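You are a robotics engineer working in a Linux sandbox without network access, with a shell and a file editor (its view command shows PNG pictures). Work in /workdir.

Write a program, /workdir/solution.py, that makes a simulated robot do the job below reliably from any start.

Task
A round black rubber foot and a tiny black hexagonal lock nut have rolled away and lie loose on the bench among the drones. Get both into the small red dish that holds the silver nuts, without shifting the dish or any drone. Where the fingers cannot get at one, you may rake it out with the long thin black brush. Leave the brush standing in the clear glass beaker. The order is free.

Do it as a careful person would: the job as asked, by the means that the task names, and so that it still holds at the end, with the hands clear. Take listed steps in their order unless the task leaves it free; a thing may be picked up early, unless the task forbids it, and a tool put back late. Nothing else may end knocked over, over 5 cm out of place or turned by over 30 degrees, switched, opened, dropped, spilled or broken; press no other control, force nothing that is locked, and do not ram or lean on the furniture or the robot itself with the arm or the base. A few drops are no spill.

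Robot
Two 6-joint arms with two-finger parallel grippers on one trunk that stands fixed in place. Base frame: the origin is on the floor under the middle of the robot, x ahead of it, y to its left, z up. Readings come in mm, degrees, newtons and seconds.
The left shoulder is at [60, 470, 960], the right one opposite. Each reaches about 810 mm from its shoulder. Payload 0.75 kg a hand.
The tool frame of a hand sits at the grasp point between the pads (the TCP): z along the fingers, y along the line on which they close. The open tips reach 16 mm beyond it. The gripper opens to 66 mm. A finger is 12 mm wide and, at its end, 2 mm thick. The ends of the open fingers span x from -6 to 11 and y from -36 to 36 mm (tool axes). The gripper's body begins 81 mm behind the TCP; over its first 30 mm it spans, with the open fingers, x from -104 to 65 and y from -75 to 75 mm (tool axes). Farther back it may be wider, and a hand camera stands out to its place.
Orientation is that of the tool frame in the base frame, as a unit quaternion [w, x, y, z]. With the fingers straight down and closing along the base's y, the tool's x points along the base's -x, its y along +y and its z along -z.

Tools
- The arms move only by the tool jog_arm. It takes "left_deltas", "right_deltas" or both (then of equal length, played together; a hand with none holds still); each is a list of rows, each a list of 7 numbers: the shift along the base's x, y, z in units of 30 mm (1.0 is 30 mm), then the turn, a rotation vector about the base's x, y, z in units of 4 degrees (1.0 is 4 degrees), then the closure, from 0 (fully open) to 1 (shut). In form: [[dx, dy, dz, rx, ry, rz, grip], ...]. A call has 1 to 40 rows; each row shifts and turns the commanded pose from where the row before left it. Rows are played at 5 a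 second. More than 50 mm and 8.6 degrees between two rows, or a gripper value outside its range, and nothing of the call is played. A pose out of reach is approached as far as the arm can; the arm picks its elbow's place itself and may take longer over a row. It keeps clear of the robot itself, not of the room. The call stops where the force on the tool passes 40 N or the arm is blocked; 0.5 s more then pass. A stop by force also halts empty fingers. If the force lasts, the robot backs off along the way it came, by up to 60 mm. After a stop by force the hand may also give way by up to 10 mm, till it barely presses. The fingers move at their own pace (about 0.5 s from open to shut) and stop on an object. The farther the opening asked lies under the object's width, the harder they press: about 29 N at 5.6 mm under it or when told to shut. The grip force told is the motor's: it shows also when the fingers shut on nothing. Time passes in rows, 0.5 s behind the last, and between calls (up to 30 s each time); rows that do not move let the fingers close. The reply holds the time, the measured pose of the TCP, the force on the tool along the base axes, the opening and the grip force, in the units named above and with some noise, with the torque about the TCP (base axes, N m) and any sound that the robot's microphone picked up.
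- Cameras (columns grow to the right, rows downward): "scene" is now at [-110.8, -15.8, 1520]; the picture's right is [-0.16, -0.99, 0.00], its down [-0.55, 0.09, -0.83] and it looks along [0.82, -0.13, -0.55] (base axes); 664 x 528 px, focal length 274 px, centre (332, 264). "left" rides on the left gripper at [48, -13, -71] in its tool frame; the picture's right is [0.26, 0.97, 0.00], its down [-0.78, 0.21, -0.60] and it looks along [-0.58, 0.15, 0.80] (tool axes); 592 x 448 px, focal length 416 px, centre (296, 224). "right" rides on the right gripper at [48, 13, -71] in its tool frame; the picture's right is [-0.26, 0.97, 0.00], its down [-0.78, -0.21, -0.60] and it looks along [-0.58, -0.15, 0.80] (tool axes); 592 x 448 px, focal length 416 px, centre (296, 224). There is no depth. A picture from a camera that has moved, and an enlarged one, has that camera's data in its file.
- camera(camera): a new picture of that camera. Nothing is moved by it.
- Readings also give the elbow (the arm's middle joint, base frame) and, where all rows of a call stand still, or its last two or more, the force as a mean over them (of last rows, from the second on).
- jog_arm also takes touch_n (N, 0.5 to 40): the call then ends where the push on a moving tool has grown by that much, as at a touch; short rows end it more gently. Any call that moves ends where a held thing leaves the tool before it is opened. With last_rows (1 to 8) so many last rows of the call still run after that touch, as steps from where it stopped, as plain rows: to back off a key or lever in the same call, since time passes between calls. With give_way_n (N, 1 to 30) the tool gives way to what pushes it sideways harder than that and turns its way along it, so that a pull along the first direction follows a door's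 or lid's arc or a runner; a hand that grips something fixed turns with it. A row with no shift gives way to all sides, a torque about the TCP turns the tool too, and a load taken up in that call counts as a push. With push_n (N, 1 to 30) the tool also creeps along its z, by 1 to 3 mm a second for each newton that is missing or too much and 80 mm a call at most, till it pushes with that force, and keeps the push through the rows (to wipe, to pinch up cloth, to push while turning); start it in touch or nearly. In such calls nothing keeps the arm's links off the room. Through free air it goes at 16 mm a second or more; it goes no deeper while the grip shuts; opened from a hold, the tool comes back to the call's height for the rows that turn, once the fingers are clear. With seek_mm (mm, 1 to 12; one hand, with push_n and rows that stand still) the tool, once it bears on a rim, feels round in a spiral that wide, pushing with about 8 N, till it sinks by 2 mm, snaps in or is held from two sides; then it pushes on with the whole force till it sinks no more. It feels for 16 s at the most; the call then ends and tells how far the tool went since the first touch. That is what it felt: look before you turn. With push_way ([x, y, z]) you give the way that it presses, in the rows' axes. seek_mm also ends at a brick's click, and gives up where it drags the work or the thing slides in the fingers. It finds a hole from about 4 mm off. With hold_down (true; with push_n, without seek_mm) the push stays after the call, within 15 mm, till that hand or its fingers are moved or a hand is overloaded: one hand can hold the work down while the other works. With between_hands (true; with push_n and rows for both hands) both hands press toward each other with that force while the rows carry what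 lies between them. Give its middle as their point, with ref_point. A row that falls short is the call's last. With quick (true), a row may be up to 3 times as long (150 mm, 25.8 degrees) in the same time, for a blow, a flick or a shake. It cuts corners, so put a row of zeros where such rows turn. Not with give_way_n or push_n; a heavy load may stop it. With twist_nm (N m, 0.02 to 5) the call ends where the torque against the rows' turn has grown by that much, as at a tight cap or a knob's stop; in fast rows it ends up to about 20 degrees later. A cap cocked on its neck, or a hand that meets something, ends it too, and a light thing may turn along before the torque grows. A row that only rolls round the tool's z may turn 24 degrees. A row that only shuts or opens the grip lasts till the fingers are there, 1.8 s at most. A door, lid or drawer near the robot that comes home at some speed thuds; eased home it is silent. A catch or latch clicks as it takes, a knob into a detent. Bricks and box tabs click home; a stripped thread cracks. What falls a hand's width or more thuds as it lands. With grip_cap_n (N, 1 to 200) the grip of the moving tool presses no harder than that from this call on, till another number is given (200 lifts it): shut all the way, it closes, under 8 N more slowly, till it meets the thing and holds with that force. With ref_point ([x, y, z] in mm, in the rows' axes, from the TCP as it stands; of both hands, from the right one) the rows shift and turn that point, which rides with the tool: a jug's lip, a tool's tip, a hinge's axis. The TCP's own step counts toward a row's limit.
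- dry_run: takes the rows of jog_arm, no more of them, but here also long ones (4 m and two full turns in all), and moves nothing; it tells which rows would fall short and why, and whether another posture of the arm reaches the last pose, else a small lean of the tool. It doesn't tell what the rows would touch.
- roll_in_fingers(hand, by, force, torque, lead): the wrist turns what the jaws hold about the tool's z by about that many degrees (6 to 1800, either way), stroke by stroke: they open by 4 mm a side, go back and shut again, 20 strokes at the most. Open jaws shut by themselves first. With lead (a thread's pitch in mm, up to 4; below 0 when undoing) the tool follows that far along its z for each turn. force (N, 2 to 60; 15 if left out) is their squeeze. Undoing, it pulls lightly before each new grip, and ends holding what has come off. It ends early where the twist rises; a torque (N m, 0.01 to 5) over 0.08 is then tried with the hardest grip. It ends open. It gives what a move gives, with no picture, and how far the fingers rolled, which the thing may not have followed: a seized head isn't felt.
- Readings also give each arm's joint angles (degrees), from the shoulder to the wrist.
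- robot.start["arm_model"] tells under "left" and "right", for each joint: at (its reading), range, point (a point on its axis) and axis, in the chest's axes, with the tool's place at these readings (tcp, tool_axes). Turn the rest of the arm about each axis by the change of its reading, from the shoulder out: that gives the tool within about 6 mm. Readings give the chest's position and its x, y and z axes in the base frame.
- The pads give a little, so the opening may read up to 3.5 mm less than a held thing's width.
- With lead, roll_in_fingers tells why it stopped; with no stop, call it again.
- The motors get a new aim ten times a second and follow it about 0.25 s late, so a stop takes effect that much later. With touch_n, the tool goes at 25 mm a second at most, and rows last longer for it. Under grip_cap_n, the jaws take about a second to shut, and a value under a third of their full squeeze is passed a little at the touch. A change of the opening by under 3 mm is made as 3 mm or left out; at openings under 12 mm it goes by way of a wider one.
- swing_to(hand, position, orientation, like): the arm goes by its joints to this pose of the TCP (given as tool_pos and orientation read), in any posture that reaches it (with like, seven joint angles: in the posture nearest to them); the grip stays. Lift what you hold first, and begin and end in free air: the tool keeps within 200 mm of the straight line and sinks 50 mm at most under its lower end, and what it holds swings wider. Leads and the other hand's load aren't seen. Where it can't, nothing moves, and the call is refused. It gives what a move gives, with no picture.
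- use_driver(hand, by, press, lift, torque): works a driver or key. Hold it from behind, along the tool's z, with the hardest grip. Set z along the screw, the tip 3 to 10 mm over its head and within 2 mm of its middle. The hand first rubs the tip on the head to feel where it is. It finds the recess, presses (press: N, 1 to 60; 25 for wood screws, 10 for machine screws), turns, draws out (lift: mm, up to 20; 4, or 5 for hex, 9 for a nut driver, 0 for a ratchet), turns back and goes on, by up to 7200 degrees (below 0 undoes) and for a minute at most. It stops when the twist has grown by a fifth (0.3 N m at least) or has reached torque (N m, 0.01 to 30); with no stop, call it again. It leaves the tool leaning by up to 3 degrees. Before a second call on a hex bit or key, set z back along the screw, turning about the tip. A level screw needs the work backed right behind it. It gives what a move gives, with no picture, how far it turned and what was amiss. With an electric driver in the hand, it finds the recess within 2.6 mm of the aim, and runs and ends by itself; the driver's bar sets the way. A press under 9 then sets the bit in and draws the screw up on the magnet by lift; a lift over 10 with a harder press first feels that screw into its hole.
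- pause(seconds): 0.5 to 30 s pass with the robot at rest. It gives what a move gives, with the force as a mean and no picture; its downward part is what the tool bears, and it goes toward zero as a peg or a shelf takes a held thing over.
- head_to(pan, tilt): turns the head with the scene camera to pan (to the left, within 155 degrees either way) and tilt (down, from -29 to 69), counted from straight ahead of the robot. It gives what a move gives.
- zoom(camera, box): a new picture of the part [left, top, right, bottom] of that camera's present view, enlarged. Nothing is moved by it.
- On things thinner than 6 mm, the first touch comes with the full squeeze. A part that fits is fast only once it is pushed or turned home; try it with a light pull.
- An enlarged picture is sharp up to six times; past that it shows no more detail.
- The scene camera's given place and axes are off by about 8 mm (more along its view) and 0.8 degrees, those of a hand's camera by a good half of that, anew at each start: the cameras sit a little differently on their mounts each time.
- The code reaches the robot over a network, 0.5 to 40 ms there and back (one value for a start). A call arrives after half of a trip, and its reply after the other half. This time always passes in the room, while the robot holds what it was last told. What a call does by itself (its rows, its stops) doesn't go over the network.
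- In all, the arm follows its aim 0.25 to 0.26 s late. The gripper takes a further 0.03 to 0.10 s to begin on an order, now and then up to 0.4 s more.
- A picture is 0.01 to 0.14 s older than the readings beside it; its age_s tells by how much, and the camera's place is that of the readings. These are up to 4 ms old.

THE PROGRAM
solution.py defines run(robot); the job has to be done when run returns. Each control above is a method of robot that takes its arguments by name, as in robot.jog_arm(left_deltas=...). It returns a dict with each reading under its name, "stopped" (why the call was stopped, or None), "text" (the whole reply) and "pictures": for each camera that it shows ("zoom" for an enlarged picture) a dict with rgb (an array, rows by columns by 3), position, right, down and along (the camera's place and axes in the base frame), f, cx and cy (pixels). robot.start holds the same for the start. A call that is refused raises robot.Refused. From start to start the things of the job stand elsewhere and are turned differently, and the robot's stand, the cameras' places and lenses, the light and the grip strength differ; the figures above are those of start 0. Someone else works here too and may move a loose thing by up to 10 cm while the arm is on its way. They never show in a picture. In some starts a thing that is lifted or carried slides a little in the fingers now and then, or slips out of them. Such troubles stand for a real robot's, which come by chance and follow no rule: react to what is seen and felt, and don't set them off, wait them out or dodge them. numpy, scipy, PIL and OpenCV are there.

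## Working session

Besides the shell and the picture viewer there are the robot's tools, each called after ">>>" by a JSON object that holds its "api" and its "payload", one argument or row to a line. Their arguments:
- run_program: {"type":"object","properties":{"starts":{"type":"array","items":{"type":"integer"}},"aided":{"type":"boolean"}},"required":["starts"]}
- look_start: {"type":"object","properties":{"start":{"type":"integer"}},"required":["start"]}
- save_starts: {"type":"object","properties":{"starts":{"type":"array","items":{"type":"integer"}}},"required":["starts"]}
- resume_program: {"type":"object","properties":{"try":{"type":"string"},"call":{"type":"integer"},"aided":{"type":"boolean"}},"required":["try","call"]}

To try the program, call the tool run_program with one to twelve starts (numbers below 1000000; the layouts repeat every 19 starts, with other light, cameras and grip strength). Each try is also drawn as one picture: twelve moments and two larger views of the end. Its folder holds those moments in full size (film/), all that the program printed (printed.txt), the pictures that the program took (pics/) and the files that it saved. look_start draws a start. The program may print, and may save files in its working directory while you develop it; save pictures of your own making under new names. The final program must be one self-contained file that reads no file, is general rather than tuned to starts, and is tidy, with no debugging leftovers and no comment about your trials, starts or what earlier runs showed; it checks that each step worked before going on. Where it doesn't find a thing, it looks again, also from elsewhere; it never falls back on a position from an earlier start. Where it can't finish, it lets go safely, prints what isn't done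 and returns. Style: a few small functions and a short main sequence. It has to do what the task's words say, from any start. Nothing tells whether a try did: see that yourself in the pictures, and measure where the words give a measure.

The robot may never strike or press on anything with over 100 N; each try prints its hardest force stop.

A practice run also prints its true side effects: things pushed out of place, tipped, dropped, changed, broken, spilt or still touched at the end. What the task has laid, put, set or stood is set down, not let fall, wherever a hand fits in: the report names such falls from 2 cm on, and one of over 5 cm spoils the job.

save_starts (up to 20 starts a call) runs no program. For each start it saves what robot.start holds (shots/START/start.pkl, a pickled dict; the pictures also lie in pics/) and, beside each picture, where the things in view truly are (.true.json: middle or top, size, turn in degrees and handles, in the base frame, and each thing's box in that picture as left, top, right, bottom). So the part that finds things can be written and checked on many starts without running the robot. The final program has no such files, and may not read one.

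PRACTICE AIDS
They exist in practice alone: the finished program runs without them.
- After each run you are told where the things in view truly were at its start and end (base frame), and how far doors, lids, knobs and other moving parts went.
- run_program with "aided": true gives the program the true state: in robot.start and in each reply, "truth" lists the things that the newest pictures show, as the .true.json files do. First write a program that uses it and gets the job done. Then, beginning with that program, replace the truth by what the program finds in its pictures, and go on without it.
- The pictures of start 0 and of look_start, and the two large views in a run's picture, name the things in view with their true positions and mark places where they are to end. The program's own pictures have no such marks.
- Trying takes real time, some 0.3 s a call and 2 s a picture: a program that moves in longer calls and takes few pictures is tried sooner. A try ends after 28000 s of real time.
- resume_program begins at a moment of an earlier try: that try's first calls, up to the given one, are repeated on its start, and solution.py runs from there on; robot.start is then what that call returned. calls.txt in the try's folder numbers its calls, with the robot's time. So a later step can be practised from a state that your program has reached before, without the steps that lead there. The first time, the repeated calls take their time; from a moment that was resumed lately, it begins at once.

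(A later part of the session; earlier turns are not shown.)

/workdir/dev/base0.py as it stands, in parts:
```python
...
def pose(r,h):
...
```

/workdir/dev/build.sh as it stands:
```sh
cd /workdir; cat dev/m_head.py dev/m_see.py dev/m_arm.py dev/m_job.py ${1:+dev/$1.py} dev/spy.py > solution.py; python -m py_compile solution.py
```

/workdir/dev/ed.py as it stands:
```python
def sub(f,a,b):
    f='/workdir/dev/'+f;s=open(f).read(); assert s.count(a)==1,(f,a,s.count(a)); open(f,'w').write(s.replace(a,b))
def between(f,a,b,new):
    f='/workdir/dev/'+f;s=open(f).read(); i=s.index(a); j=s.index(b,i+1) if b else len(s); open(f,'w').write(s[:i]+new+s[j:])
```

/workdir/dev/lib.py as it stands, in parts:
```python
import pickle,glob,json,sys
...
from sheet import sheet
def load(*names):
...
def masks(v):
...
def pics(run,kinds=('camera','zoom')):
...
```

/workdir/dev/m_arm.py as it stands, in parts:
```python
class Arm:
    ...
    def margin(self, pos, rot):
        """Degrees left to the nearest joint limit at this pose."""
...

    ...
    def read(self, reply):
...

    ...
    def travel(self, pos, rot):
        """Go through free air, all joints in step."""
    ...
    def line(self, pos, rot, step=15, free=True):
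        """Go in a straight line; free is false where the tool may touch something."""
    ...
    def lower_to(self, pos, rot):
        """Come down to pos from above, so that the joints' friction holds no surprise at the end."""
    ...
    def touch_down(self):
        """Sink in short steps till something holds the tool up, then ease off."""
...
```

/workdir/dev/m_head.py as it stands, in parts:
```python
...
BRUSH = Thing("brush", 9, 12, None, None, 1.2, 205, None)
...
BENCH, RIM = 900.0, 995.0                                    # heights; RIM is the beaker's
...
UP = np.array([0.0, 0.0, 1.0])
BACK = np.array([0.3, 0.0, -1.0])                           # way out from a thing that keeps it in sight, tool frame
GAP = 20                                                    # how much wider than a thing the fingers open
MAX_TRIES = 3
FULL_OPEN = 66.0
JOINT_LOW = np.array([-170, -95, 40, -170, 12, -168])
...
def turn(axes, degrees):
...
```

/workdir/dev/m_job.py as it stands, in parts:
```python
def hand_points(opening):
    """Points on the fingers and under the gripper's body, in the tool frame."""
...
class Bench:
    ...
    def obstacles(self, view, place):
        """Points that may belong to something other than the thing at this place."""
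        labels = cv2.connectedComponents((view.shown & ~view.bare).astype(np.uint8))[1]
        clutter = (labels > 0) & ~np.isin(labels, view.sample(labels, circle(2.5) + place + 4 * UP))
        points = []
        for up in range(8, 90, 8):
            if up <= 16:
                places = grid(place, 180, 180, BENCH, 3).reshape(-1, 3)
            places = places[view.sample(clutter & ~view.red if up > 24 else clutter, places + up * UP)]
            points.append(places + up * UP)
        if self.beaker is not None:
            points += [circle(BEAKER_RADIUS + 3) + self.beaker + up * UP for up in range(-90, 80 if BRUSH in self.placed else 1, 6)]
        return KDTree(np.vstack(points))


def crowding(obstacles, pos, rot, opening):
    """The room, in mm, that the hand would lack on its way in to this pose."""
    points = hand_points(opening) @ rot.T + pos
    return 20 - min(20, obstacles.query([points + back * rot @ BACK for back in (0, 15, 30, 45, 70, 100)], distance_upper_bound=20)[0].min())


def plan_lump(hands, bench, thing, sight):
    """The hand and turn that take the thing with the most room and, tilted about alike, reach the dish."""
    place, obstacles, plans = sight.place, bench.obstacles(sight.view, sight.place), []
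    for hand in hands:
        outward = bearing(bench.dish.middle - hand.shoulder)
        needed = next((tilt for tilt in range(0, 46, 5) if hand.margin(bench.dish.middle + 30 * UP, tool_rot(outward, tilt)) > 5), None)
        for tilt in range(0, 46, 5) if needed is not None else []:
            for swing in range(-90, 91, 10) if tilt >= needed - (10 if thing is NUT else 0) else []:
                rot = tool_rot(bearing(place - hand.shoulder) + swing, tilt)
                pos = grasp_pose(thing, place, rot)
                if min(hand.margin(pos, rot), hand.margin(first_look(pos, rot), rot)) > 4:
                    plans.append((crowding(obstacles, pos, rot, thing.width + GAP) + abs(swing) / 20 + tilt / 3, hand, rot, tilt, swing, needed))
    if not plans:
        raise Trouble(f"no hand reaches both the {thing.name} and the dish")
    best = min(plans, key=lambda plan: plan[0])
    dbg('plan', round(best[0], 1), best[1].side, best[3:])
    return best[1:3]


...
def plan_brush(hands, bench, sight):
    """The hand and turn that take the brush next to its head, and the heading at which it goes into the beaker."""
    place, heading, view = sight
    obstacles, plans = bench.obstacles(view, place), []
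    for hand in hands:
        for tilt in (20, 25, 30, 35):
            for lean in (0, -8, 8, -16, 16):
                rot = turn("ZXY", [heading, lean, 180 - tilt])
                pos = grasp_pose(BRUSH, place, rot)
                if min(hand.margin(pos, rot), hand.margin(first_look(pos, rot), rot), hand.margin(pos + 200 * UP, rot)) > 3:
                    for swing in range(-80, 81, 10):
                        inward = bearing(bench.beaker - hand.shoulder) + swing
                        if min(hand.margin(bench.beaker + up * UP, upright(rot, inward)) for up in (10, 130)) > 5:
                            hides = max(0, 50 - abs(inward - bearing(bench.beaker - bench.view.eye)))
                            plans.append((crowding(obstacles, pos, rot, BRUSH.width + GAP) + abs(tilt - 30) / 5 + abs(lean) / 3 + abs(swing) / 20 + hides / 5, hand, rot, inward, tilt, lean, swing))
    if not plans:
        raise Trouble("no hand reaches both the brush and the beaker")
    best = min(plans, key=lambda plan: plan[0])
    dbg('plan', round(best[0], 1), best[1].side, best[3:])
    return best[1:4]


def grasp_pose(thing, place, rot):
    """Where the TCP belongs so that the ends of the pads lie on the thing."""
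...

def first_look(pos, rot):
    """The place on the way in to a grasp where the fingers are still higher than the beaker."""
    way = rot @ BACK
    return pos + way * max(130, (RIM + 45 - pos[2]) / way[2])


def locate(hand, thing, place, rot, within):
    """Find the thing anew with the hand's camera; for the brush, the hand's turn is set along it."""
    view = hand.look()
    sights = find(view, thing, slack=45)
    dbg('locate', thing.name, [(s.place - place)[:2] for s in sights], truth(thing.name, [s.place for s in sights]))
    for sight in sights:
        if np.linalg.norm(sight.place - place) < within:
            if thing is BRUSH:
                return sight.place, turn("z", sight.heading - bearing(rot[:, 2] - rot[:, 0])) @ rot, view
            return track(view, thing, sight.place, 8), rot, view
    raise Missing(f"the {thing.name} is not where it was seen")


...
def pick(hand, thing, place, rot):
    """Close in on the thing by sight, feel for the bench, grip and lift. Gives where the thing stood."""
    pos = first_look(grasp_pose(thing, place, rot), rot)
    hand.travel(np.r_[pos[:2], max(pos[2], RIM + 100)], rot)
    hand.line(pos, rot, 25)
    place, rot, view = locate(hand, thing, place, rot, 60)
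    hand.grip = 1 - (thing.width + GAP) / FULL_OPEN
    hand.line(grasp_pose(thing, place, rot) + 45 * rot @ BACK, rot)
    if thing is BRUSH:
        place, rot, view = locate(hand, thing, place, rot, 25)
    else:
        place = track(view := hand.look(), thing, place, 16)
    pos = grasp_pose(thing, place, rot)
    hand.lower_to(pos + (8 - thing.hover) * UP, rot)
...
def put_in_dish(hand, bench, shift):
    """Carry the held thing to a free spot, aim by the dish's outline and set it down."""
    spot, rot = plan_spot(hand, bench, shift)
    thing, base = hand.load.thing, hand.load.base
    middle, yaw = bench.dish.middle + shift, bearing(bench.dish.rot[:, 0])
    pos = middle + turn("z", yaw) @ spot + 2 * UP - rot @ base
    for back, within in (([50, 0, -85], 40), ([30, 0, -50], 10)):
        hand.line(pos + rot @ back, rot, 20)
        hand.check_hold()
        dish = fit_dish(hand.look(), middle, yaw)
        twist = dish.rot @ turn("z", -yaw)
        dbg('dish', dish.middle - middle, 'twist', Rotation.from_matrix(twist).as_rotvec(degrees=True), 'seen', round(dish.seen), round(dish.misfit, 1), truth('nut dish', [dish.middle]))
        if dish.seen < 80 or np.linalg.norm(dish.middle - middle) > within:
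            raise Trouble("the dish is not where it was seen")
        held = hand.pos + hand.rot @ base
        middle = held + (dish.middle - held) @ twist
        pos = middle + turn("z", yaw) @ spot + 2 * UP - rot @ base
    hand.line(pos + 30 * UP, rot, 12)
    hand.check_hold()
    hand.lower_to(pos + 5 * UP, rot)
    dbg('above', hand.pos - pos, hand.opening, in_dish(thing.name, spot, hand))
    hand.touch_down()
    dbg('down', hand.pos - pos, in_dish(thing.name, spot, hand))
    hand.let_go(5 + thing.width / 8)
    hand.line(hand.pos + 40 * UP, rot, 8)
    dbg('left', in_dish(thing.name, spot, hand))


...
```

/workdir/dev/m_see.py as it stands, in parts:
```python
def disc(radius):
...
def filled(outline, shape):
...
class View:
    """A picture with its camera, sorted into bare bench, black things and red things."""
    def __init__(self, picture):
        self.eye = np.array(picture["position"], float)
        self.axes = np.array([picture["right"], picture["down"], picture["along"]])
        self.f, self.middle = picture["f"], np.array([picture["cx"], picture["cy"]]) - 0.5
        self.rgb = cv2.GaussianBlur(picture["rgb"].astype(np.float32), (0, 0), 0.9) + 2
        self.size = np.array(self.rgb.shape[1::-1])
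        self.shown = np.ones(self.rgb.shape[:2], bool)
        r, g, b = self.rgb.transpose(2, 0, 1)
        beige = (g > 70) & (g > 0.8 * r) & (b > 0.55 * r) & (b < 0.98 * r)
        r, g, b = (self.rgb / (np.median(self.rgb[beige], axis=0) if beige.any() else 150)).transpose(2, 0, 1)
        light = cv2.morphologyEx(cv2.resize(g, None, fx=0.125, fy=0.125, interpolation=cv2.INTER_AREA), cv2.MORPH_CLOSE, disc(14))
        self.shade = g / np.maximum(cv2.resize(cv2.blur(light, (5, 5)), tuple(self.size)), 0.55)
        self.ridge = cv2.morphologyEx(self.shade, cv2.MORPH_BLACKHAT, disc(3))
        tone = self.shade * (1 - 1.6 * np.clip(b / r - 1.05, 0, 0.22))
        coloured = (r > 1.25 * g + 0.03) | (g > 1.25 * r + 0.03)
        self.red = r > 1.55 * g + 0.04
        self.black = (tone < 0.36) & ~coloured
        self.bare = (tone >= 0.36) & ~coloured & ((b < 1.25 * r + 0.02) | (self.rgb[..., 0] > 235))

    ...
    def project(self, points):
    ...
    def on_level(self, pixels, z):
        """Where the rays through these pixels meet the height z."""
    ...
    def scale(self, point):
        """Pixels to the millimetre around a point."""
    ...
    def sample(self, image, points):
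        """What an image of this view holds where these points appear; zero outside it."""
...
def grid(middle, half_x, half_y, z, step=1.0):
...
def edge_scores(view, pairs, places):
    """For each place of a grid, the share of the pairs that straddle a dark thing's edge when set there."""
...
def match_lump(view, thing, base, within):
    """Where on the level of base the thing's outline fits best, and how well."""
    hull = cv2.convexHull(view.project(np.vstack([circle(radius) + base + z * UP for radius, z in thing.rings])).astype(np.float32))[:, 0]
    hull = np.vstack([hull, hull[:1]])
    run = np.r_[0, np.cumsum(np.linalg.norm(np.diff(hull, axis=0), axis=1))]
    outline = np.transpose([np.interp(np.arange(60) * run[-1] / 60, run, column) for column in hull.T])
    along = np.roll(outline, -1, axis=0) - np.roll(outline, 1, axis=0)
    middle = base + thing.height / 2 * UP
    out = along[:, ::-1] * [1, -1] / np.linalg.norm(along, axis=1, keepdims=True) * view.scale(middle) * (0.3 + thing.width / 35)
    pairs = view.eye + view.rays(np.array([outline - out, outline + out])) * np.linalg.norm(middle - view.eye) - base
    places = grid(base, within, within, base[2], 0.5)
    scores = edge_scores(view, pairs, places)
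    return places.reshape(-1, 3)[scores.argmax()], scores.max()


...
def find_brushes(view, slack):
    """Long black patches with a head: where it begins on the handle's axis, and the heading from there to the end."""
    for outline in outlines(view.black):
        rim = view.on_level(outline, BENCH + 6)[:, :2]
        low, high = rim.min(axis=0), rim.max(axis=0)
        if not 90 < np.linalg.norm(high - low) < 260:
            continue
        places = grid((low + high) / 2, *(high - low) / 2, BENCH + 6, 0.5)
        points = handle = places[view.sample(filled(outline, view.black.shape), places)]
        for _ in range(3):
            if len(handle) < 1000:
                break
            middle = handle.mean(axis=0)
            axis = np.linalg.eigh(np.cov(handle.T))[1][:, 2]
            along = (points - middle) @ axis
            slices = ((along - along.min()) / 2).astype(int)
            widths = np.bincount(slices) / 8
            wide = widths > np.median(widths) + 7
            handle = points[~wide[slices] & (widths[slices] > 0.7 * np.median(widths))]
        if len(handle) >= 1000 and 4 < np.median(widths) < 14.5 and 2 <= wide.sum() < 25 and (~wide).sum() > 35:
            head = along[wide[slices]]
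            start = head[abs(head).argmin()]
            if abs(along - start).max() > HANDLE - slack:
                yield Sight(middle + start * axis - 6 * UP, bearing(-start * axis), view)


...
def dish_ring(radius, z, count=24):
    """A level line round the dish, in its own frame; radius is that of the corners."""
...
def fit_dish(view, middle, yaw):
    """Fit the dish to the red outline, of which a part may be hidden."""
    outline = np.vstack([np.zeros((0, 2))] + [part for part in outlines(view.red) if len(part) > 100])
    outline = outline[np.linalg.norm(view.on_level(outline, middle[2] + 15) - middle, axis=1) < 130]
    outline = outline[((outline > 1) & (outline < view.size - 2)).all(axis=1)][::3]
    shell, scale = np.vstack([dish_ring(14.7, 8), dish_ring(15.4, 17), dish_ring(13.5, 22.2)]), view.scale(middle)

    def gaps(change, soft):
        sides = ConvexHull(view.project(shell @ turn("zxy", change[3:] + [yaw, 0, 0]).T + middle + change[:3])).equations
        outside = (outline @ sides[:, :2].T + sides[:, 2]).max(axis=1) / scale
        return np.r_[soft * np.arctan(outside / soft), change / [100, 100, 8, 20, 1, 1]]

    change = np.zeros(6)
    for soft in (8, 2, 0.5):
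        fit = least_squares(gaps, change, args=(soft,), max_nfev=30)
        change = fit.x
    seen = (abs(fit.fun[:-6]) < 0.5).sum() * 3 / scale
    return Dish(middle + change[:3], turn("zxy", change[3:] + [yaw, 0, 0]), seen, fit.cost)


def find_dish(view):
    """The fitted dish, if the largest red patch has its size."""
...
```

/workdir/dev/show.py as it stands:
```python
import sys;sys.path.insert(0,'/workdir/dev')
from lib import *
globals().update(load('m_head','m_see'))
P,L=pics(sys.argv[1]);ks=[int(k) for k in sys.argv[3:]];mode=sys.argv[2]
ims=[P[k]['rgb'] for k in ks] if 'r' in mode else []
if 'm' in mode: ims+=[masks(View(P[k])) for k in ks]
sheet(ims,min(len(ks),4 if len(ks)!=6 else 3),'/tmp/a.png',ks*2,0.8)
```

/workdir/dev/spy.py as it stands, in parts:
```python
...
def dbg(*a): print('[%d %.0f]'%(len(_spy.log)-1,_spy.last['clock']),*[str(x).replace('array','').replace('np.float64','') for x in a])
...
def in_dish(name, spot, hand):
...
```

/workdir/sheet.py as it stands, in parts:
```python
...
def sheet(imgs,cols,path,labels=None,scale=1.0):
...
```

```bash
cd /workdir; grep -v mount runs/020_start12/dev.txt | sed -n '28,64p' | cut -c1-190; echo; grep -v mount runs/020_start9/dev.txt | grep -E "^\[(5[0-9]|6[0-9]|12[0-9]|139|142|186) " | cut -c1-170
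```

```text
[69 81] track [0. 0. 0.] 73
[69 81] level 902.6 off [ 0.1  0.8 -1.1]
[70 84] soft 9.2 [ 1.1 -0.3  0.4]
[71 85] gripped 8.5 902.6 [5.2, 7.1, -0.2]
[72 87] lifted 8.5 base [ 3.1  0.  18. ]
[72 87] spot [-11.  -3.   0.] cost,more,swing,clear,room [-1.7 10.   5.   3.5 10.8]
[74 88] dish [ 9.9  2.1 -0. ] twist [ 0.5  0.1 -3.9] seen 132 55.4 ('true', [450.0, -9.0, 911.0], 0, [([-4.9,  3.2])])
[76 90] dish [ 2.7 -4.2  2.1] twist [ 1.   1.6 -3.1] seen 189 67.1 ('true', [450.0, -9.0, 911.0], 0, [([-6.2,  1.9])])
[79 94] above [ 0.1 -0.3  5.1] 8.5 ('err', ([-5.7, -0.3]), 'z', 908.0, 'tilt', 81, 'dish', [450.0, -9.0])
[84 98] touch [0.  1.2 0.1 0.5 2.8] [17.0, 20.3, 3.1]
[85 100] down [-0.9 -1.3 -1.9] ('err', ([-6.9, -0.9]), 'z', 901.0, 'tilt', 81, 'dish', [450.0, -9.0])
[87 102] left ('err', ([-6.3,  0.7]), 'z', 901.0, 'tilt', 98, 'dish', [449.0, -9.0])
[95 109] contents l(-17,-3) s(24,-16) s(31,16) s(1,-18) s(-24,-14) s(3,18) s(-23,15)
[95 109] bench: beaker [430. 165. 995.] dish [439.7 -19.2] sights [[], [[331.0, -218.0]], [[330.0, 89.0]]] placed ['s', 'l']
[95 109] plan 3.3 right (10, 0, 10)
[98 113] locate rubber foot [] ('true', [335.0, -207.0, 911.0], 0, [])
Trouble: the rubber foot is not where it was seen
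[106 118] contents l(-17,-3) s(24,-16) s(31,16) s(3,18) s(1,-18) s(-24,-14) s(-23,14)
[106 118] bench: beaker [430. 165. 995.] dish [439.7 -19.2] sights [[], [], [[330.0, 89.0]]] placed ['s', 'l']
[109 122] contents l(-16,-3) l(-29,-16) s(0,-17) s(3,19) s(-23,15) s(30,17) s(23,-15)
[109 122] bench: beaker [430. 165. 995.] dish [439.7 -19.2] sights [[], [], [[330.0, 89.0]]] placed ['s', 'l']
[112 124] contents l(-16,-3) l(-29,-16) s(-22,15) s(3,19) s(0,-17) s(24,-15) s(30,17) s(-23,-13)
[112 124] bench: beaker [430. 165. 995.] dish [439.7 -19.2] sights [[], [], [[330.0, 89.0]]] placed ['s', 'l']
[114 128] bench: beaker [430. 165. 995.] dish [439.7 -19.2] sights [[], [], [[330.0, 89.0]]] placed ['s', 'l']
[116 131] bench: beaker [430. 165. 995.] dish [439.7 -19.2] sights [[], [], [[330.0, 89.0]]] placed ['s', 'l']
[118 133] bench: beaker [430. 165. 995.] dish [439.7 -19.2] sights [[], [], [[330.0, 89.0]]] placed ['s', 'l']
[123 141] contents l(-17,-4) s(1,-18) s(25,-17) s(-23,-15) s(31,15) s(-23,14) s(3,18)
[123 141] bench: beaker [430. 165. 995.] dish [439.7 -19.2] sights [[], [], [[330.0, 89.0], [347.0, 96.0]]] placed ['s', 'l']
[126 143] contents l(-18,-4) s(1,-18) s(-23,14) s(3,18) s(31,15) s(24,-17) s(-23,-15)
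[126 143] bench: beaker [430. 165. 995.] dish [439.7 -19.2] sights [[], [], [[330.0, 89.0], [347.0, 96.0]]] placed ['s', 'l']
[128 146] bench: beaker [430. 165. 995.] dish [439.7 -19.2] sights [[], [], [[330.0, 89.0], [347.0, 96.0]]] placed ['s', 'l']
[130 149] bench: beaker [430. 165. 995.] dish [439.7 -19.2] sights [[], [], [[330.0, 89.0], [347.0, 96.0]]] placed ['s', 'l']
[132 151] bench: beaker [430. 165. 995.] dish [439.7 -19.2] sights [[], [], [[330.0, 89.0], [347.0, 96.0]]] placed ['s', 'l']
Trouble: the rubber foot or its goal is nowhere in sight
[139 156] contents l(-17,-3) s(24,-16) s(31,16) s(1,-18) s(-24,-14) s(3,18) s(-23,15)
[139 156] bench: beaker [430. 165. 995.] dish [439.7 -19.2] sights [[], [[331.0, -218.0]], [[330.0, 89.0]]] placed ['s', 'l']
[139 156] plan 3.3 right (10, 0, 10)

[50 55] soft 8.8 [-2.8  3.1 -1.1]
[51 56] gripped 8.8 900.8 [0.9, 4.6, 9.2]
[52 58] lifted 8.6 base [ 4.  -0.  16.9]
[52 58] spot [-23.  -2.   0.] cost,more,swing,clear,room [ 2.  15.  10.   7.2  7.7]
[54 61] dish [ 0.8 -0.1  1.6] twist [-0.2  0.5 -1.3] seen 189 45.3 ('true', [505.0, 6.0, 911.0], 0, [([-0.5, -3.5])])
[56 62] dish [ 1.  -0.9 -0.6] twist [-0.5  0.7 -1. ] seen 207 58.6 ('true', [505.0, 6.0, 911.0], 0, [([-1. , -3.7])])
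[60 68] above [-1.1  0.9  4.3] 8.6 ('err', ([1.5, 1.5]), 'z', 907.0, 'tilt', 15, 'dish', [505.0, 6.0])
[64 71] touch [-0.2  0.8  0.9  2.8] [4.3, 2.7, 8.6]
[65 72] down [-1.1  1.9 -1. ] ('err', ([2. , 0.7]), 'z', 902.0, 'tilt', 16, 'dish', [505.0, 6.0])
[67 76] left ('err', ([ 0.3, -0.3]), 'z', 902.0, 'tilt', 0, 'dish', [502.0, 7.0])
[123 136] contents r(4,-1) l(-22,-1) s(20,-16) s(-23,11) s(0,18) s(26,16) s(-28,-15)
[123 136] bench: beaker [571. 270. 995.] dish [492.7   2.4] sights [[], [], [[384.0, 146.0]]] placed ['r', 'l', 's']
[123 136] plan 1.0 left ((-41.368930856053055), 30, 0, -20)
[126 143] locate brush [] ('true', [397.0, 102.0, 906.0], 90, [])
[139 158] plan 3.4 left ((-41.368930856053055), 30, 0, -20)
[142 164] locate brush [] ('true', [397.0, 102.0, 906.0], 90, [])
[186 213] locate brush [([  4.9, -18.8]), ([-45.9,  15. ])] ('true', [397.0, 102.0, 906.0], 90, [([-8.7, 25. ])])
```

```bash
cd /workdir; grep -v mount runs/020_start12/dev.txt | sed -n '8,22p;64,78p' | cut -c1-190; cd dev; python - <<'E'
from lib import *
G=load('m_head','m_see','m_arm','m_job');globals().update(G)
ims=[]
P,L=pics('020_start9/')
for k in (126,142): v=View(P[k]);ims+=[P[k]['rgb'],masks(v)]
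P,L=pics('020_start12/')
for k in (98,109,163,74): v=View(P[k]);ims+=[P[k]['rgb'],masks(v)]
sheet(ims,4,'/tmp/a.png',None,0.7)
E
```

```text
[26 27] track [ 3.5 -4.5  0. ] 61
[26 27] level 901.4 off [4.6 0.6 1.2]
[31 33] track [0.5 0.  0. ] 56
[31 33] level 901.4 off [-1.1  0.6  1. ]
[32 36] soft 9.2 [ 0.9 -1.3 -1.1]
[33 37] gripped 8.8 901.4 [-1.7, -1.1, 6.5]
[34 39] lifted 8.2 base [ 4.  -0.  16.6]
[34 39] spot [-11.  -4.   0.] cost,more,swing,clear,room [ 0.3 10.  -5.   3.3 10.1]
[36 44] dish [ 2.  -4.7  1.6] twist [ 0.3  2.2 -4.2] seen 164 53.9 ('true', [444.0, -12.0, 911.0], 0, [([-8.5,  3. ])])
   STOP jog_arm stopped in row 3 (right hand): the held thing left the tool; the commanded pose is now the measured one
Trouble: the right arm stopped: stopped in row 3 (right hand): the held thing left the tool; the commanded pose is now the measured one
[46 54] contents s(23,-16) s(-20,12) s(1,-18) s(-23,-14) s(30,16) s(3,18)
[46 54] bench: beaker [430. 165. 995.] dish [435.  -22.6] sights [[[375.0, -49.0]], [[331.0, -218.0]], [[331.0, 89.0]]] placed ['s']
[46 54] plan 18.9 right (0, 0, 10)
[49 60] locate lock nut [([-2.9, 23.2])] ('true', [381.0, -37.0, 904.0], 98, [([-8.7, 11.6])])
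[139 156] plan 3.3 right (10, 0, 10)
[142 160] locate rubber foot [([-1.8, 26.2])] ('true', [335.0, -207.0, 911.0], 0, [([-5.7, 15.4])])
[142 160] track [0. 0. 0.] 62
[144 163] track [ 0. -8.  0.] 62
[151 171] touch [0.3 0.5 2.4 4.4] [0.1, -0.2, 17.5]
[153 172] track [ 2.  -3.5  0. ] 77
[153 172] level 903.8 off [-2.3 -2.8  8.9]
[158 178] track [0.  0.5 0. ] 82
[158 178] level 903.8 off [ 0.3  0.5 -0.1]
[159 181] soft 22.8 [-1.2 -2.  -2.7]
[160 182] gripped 21.1 903.8 [-4.0, -3.5, 2.8]
[161 183] lifted 21.1 base [ 2.   0.  23.2]
[161 183] spot [12.  0.  0.] cost,more,swing,clear,room [ 6.  10.  30.   1.6 14.5]
[163 186] dish [10.1 -0.7  8.4] twist [ 1.9  0.4 -2.8] seen 138 48.4 ('true', [449.0, -9.0, 911.0], 0, [([-1. ,  3.4])])
[165 187] dish [  0.8   8.8 -19.2] twist [-0.3  0.5 -2.9] seen 120 98.9 ('true', [449.0, -9.0, 911.0], 0, [([-3.3, 10.9])])
```

View /tmp/a.png

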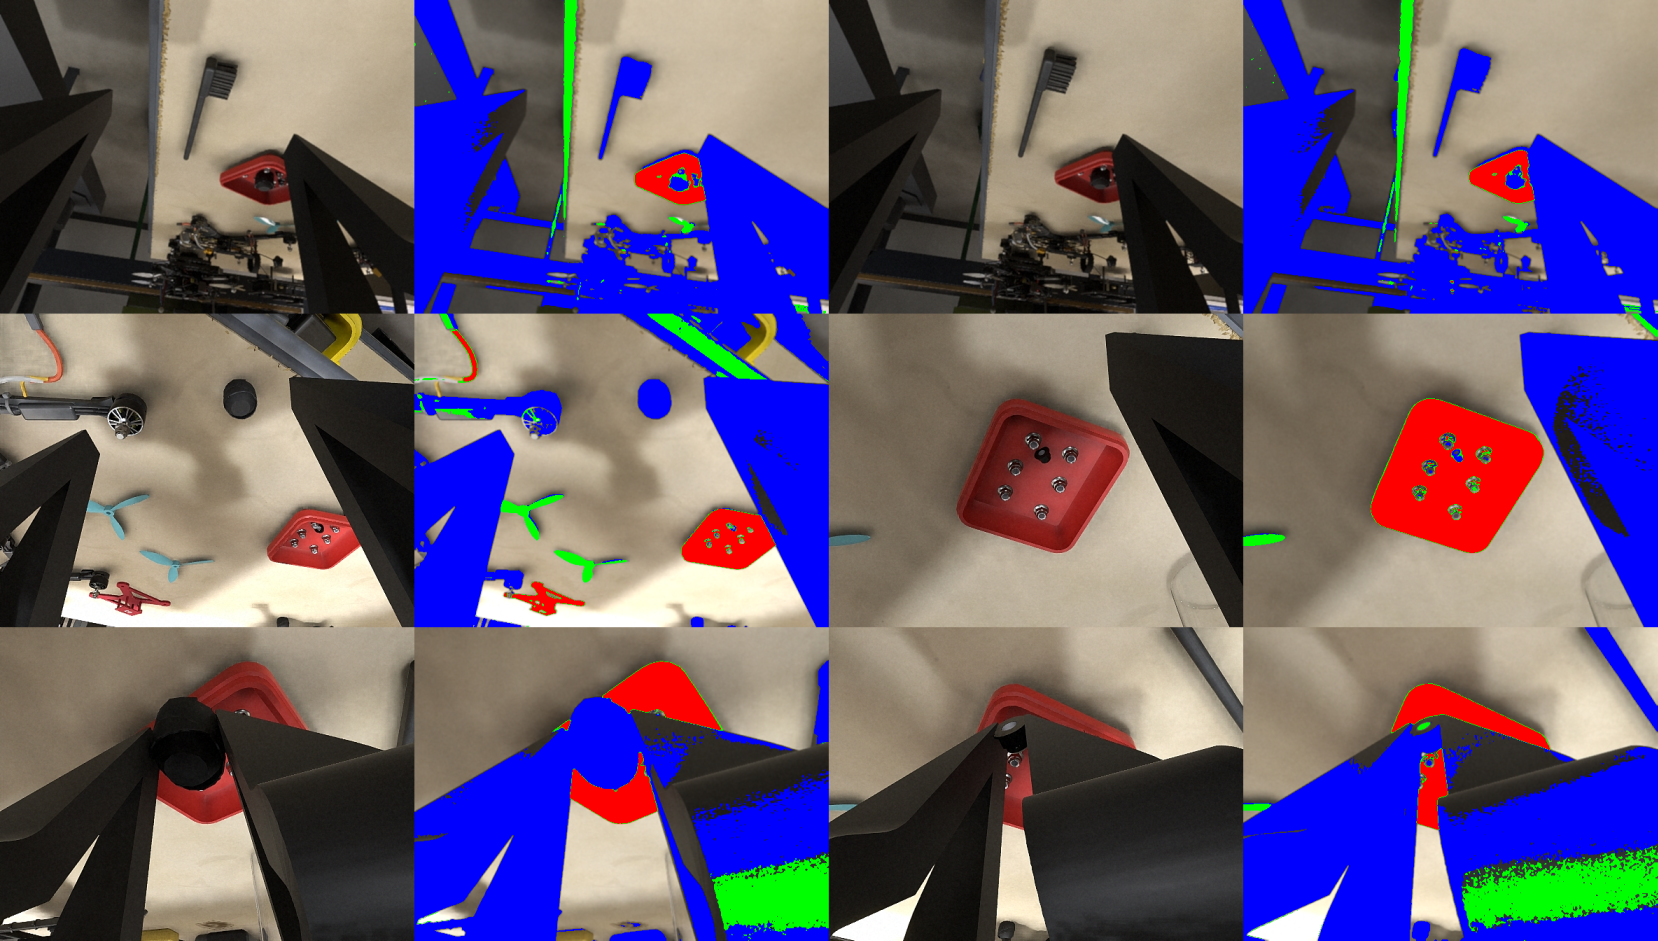

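```bash
cd /workdir; grep -v mount runs/020_start12/dev.txt | sed -n '22,28p' | cut -c1-190; cd dev; python - <<'E'
from lib import *
src=open('m_see.py').read().replace("        if len(handle) >= 1000 and","        if len(handle)>=1000: print('br',np.median(widths),wide.sum(),(~wide).sum(),np.linalg.norm(high-low))\n        if len(handle) >= 1000 and")
G=load('m_head');exec(src,G);globals().update(G)
P,L=pics('020_start9/')
for k in (126,): print(list(find_brushes(View(P[k]),45)))
P,L=pics('020_start12/')
ks=[k for k in P if 46<=k<=74];print(ks)
last=None
for k in range(44,76):
    for q in (L[k][2] or {}).get('truth') or []:
        if q['name']=='nut dish' and q['centre']!=last: last=q['centre'];print(k,L[k][0],last)
sheet([P[k]['rgb'] for k in ks[:5]],5,'/tmp/a.png',ks,0.6)
E
```

```text
[49 60] locate lock nut [([-2.9, 23.2])] ('true', [381.0, -37.0, 904.0], 98, [([-8.7, 11.6])])
[49 60] track [0. 0. 0.] 76
[51 63] track [ 2.  -5.5  0. ] 68
[60 73] touch [-0.4  0.6 -0.5  1.4  3.4] [8.2, 12.4, 18.0]
[62 74] track [ 2.  -2.5  0. ] 69
[62 74] level 902.6 off [-2.3 -3.   1.2]
[69 81] track [0. 0. 0.] 73
br 27.125 4 50 110.9658620316249
br 6.375 25 86 221.70226639992316
[]
[46, 49, 51, 62, 69, 74]
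44 zoom [444.0, -12.0, 911.0]
54 jog_arm [446.0, -11.0, 911.0]
56 jog_arm [447.0, -10.0, 911.0]
57 jog_arm [448.0, -10.0, 911.0]
58 jog_arm [450.0, -9.0, 911.0]
```

View /tmp/a.png

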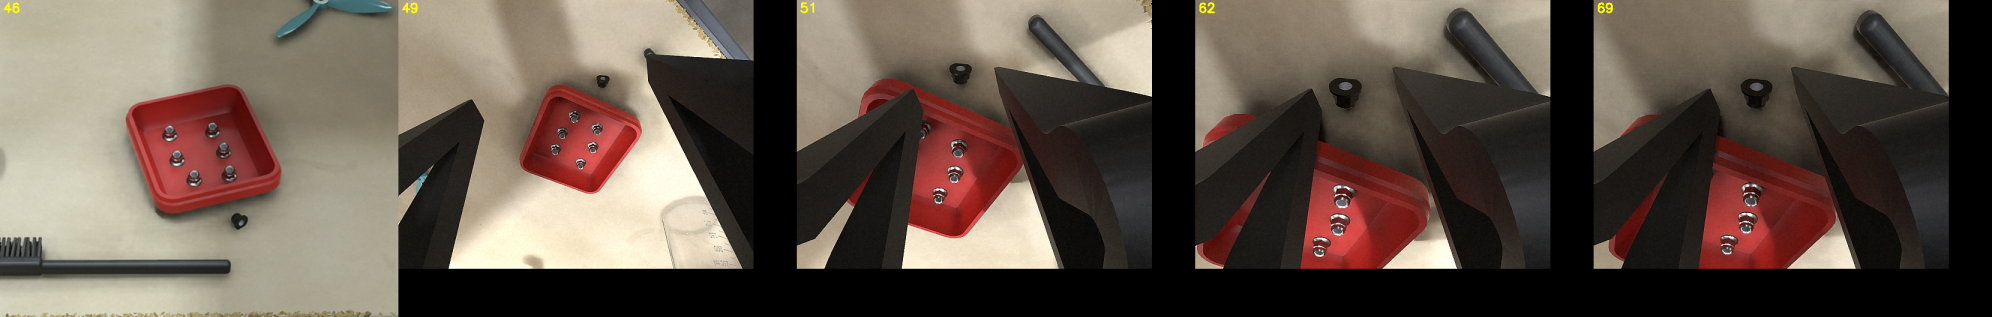

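```bash
cd /workdir/dev; python - <<'E'
from ed import *
sub('m_see.py','''    scores = edge_scores(view, pairs, places)
''','''    scores = np.max([edge_scores(view, (pairs + base - middle) * size + middle - base, places) for size in (0.92, 1, 1.08)], axis=0)
''')
sub('m_see.py','2 <= wide.sum() < 25 and (~wide).sum() > 35','0.02 < wide.mean() < 0.33')
sub('m_see.py','''    outline = outline[((outline > 1) & (outline < view.size - 2)).all(axis=1)][::3]
''','''    beside = cv2.dilate(view.green, disc(4))[outline[:, 1], outline[:, 0]]
    outline = outline[((outline > 1) & (outline < view.size - 2)).all(axis=1) & (beside > BESIDE)][::3]
''')
sub('m_see.py','np.vstack([np.zeros((0, 2))] +','np.vstack([np.zeros((0, 2), int)] +')
sub('m_see.py','''        self.red = r >''','''        self.green = g
        self.red = r >''')
sub('m_head.py','MAX_TRIES = 3','MAX_TRIES = 3\nBESIDE = 0.36')
between('m_job.py','def first_look','def locate','''def first_look(thing, place, rot):
    """A pose on the way in to a grasp, looking down steeply, where the fingers are still higher than the beaker."""
    rot = rot @ turn("y", 15 if thing is BRUSH else 0)
    pos, way = grasp_pose(thing, place, rot), rot @ BACK
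    return pos + way * max(130, (RIM + 45 - pos[2]) / way[2]), rot


''')
s=open('m_job.py').read()
s=s.replace('hand.margin(first_look(pos, rot), rot)) > 4','hand.margin(*first_look(thing, place, rot))) > 4').replace('hand.margin(first_look(pos, rot), rot), hand.margin(pos + 200','hand.margin(*first_look(BRUSH, place, rot)), hand.margin(pos + 200')
open('m_job.py','w').write(s)
sub('m_job.py','''    pos = first_look(grasp_pose(thing, place, rot), rot)
    hand.travel(np.r_[pos[:2], max(pos[2], RIM + 100)], rot)
    hand.line(pos, rot, 25)
''','''    pos, steep = first_look(thing, place, rot)
    hand.travel(np.r_[pos[:2], max(pos[2], RIM + 100)], steep)
    hand.line(pos, steep, 25)
''')
between('m_job.py','        points = []\n        for up in range(8, 90','        if self.beaker is not None:\n            points','''        points = []
        if np.linalg.norm(place - self.dish.middle) > 30 and (dish := find_dish(view)):
            shell = np.vstack([dish_ring(15, up, 160) for up in (2, 9, 16, 22)]) @ dish.rot.T + dish.middle
            outline = cv2.convexHull(view.project(shell).astype(np.float32))[:, 0]
            clutter &= cv2.dilate(np.uint8(filled(outline, clutter.shape)), disc(8 * view.scale(dish.middle))) == 0
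            points.append(shell - dish.middle + view.on_level(view.project(dish.middle), BENCH))
        for up in range(8, 90, 8):
            if up <= 16:
                places = grid(place, 180, 180, BENCH, 3).reshape(-1, 3)
            places = places[view.sample(clutter, places + up * UP)]
            points.append(places + up * UP)
''')
sub('m_job.py','''    """The room, in mm, that the hand would lack on its way in to this pose."""
    points = hand_points(opening) @ rot.T + pos
    return 20 - min(20, obstacles.query([points + back * rot @ BACK for back in (0, 15, 30, 45, 70, 100)], distance_upper_bound=20)[0].min())''','''    """The room, in mm, that the hand would lack on its way in to this pose; the last millimetres count threefold."""
    points = hand_points(opening) @ rot.T + pos
    room = obstacles.query([points + back * rot @ BACK for back in (0, 15, 30, 45, 70, 100)], distance_upper_bound=20)[0].min()
    return max(0, 20 - room) + 2 * max(0, 6 - room)''')
sub('m_job.py','''    hand.lower_to(pos + 5 * UP, rot)
    dbg('above', hand.pos - pos, hand.opening, in_dish(thing.name, spot, hand))
    hand.touch_down()
    dbg('down', hand.pos - pos, in_dish(thing.name, spot, hand))
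''','''    hand.lower_to(pos + 3 * UP, rot)
    dbg('above', hand.pos - pos, hand.opening, in_dish(thing.name, spot, hand))
''')
E
grep -n "def dish_ring" -A5 m_see.py; cat > t7.py <<'E'
# dish fits while holding
from lib import *
G=load('m_head','m_see','m_arm','m_job');globals().update(G)
import re,glob
np.set_printoptions(suppress=True,precision=1,linewidth=200)
for run in sys.argv[1:]:
    P,L=pics(run);txt=open(glob.glob(f'/workdir/runs/{run}dev.txt')[0]).read()
    for m in re.finditer(r'\[(\d+) \d+\] dish (.*)',txt):
        k=int(m[1]);T={q['name']:q for e in L[:k+1] for q in (e[2] or {}).get('truth') or []};d=T['nut dish']
        v=View(P[k]);side=L[k][1]['camera'];r=[e[2] for e in L[:k] if e[2] and 'right_tool_pos' in e[2]][-1]
        mt=[x for x in re.findall(r'\[(\d+) \d+\] mount .*\[(.*)\]',txt) if int(x[0])<k][-1][1]
        v.eye=r[side+'_tool_pos']+Rotation.from_quat(r[side+'_orientation'],scalar_first=True).as_matrix()@np.array(mt.split(),float)
        mid=np.array([*d['centre'][:2],901.]);out=[]
        for G['BESIDE'] in (0,0.3,0.4):
            f=fit_dish(v,mid+[5,-5,0],d['yaw']+3);out.append('%s %d %d'%(f.middle-mid,f.seen,f.misfit))
        print(run[3:],k,round(r[side+'_opening']),*out,sep=' | ')
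E
python t7.py 020_start12/ 020_start9/ 020_start11/ 019_start4/
```

```text
154:def dish_ring(radius, z, count=24):
155-    """A level line round the dish, in its own frame; radius is that of the corners."""
156-    ring = circle(1, count) @ turn("z", 180 / count)
157-    return ring * radius + np.sign(ring) * [36.3, 31.7, 0] + z * UP
158-
159-
_start12/ | 36 | 8 | [-8.5  3.   2. ] 166 54 | [-8.4  3.   2. ] 168 45 | [-8.5  3.   2. ] 169 22
_start12/ | 74 | 8 | [-4.7  3.2  1.4] 137 55 | [-4.8  3.2  1.5] 137 52 | [-5.2  3.   2.1] 140 29
_start12/ | 76 | 8 | [-6.2  2.   3.2] 191 67 | [-6.2  2.   3.1] 198 59 | [-6.2  1.9  3.2] 192 29
_start12/ | 163 | 21 | [-0.9  3.5 11.2] 138 48 | [-0.8  3.5 11.2] 134 45 | [-0.9  3.1 11.6] 134 33
_start12/ | 165 | 21 | [ -3.3  11.1 -10.4] 120 96 | [-1.2  3.6  8.4] 183 72 | [-1.2  3.6  8.4] 184 52
_start12/ | 306 | 19 | [ -9.7  33.8 -23.3] 79 74 | [ -9.2  32.6 -22.3] 67 69 | [  8.3 -19.3 -11.2] 55 43
_start9/ | 54 | 9 | [-0.5 -3.5  1.5] 192 45 | [-0.7 -4.1  1.8] 160 35 | [-0.8 -4.3  2. ] 101 19
_start9/ | 56 | 9 | [-1.  -3.7  1.3] 211 58 | [-1.  -3.8  1.4] 166 45 | [-1.  -3.9  1.4] 112 29
_start9/ | 100 | 21 | [-1.5 -4.6  1.5] 171 38 | [-1.7 -4.7  1.8] 134 27 | [-1.7 -4.6  1.7] 123 10
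_start9/ | 102 | 21 | [-2.  -3.7  0.9] 231 60 | [-2.1 -3.7  0.9] 191 39 | [-2.1 -3.9  1. ] 132 23
_start11/ | 36 | 8 | [-2.9 -2.3 -5.5] 207 44 | [-2.9 -2.3 -5.5] 209 40 | [-2.9 -2.3 -5.5] 209 28
_start11/ | 38 | 8 | [-2.  -2.2 -5.6] 232 57 | [-2.  -2.3 -5.6] 233 47 | [-2.  -2.3 -5.6] 232 36
_start11/ | 84 | 21 | [-4.6 -2.2 -4.9] 203 47 | [-4.5 -2.1 -5. ] 203 28 | [-4.6 -2.1 -5. ] 202 19
_start11/ | 86 | 21 | [-2.7 -2.5 -4.8] 219 60 | [-2.7 -2.5 -4.7] 221 44 | [-2.7 -2.5 -4.7] 219 24
_start4/ | 35 | 10 | [-2.   0.3  1.6] 237 56 | [-1.9  0.3  1.5] 233 44 | [-2.   0.3  1.6] 236 18
_start4/ | 37 | 10 | [-1.6  0.8  0.8] 191 61 | [-1.6  0.8  0.8] 192 47 | [-1.6  0.8  0.8] 191 30
_start4/ | 85 | 21 | [-0.3 -0.8  2.2] 250 53 | [-0.3 -0.8  2.2] 253 27 | [-0.3 -0.9  2.3] 251 13
_start4/ | 87 | 21 | [-0.6 -0.8  1.1] 212 66 | [-0.6 -0.8  1.2] 211 35 | [-0.6 -0.8  1.2] 211 16
```

```bash
cd /workdir/dev; grep -E "^\[(30[0-9]) " ../runs/020_start12/dev.txt | cut -c1-160; python show.py 020_start12/ rm 165 306
```

```text
[301 344] mount [ 42.3  16.7 -67.2] 89 [ 42.3  16.7 -67.2]
[301 344] track [-0.5  1.   0. ] 84
[301 344] level 903.8 off [0.  0.8 0.2]
[302 348] soft 22.8 [ 1.3 -2.  -1.9]
[303 349] gripped 20.7 903.8 [-2.1, -3.0, 3.4]
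[304 351] lifted 20.7 base [ 4.3  0.  23.6]
[304 351] spot [15.  2.  0.] cost,more,swing,clear,room [ 6.3 15.  45.   3.8 14.5]
[306 354] dish [  1.4  28.6 -25.5] twist [-0.   0.5 -2.8] seen 76 75.4 ('true', [449.0, -9.0, 911.0], 0, [([-9.5, 33.2])])
```

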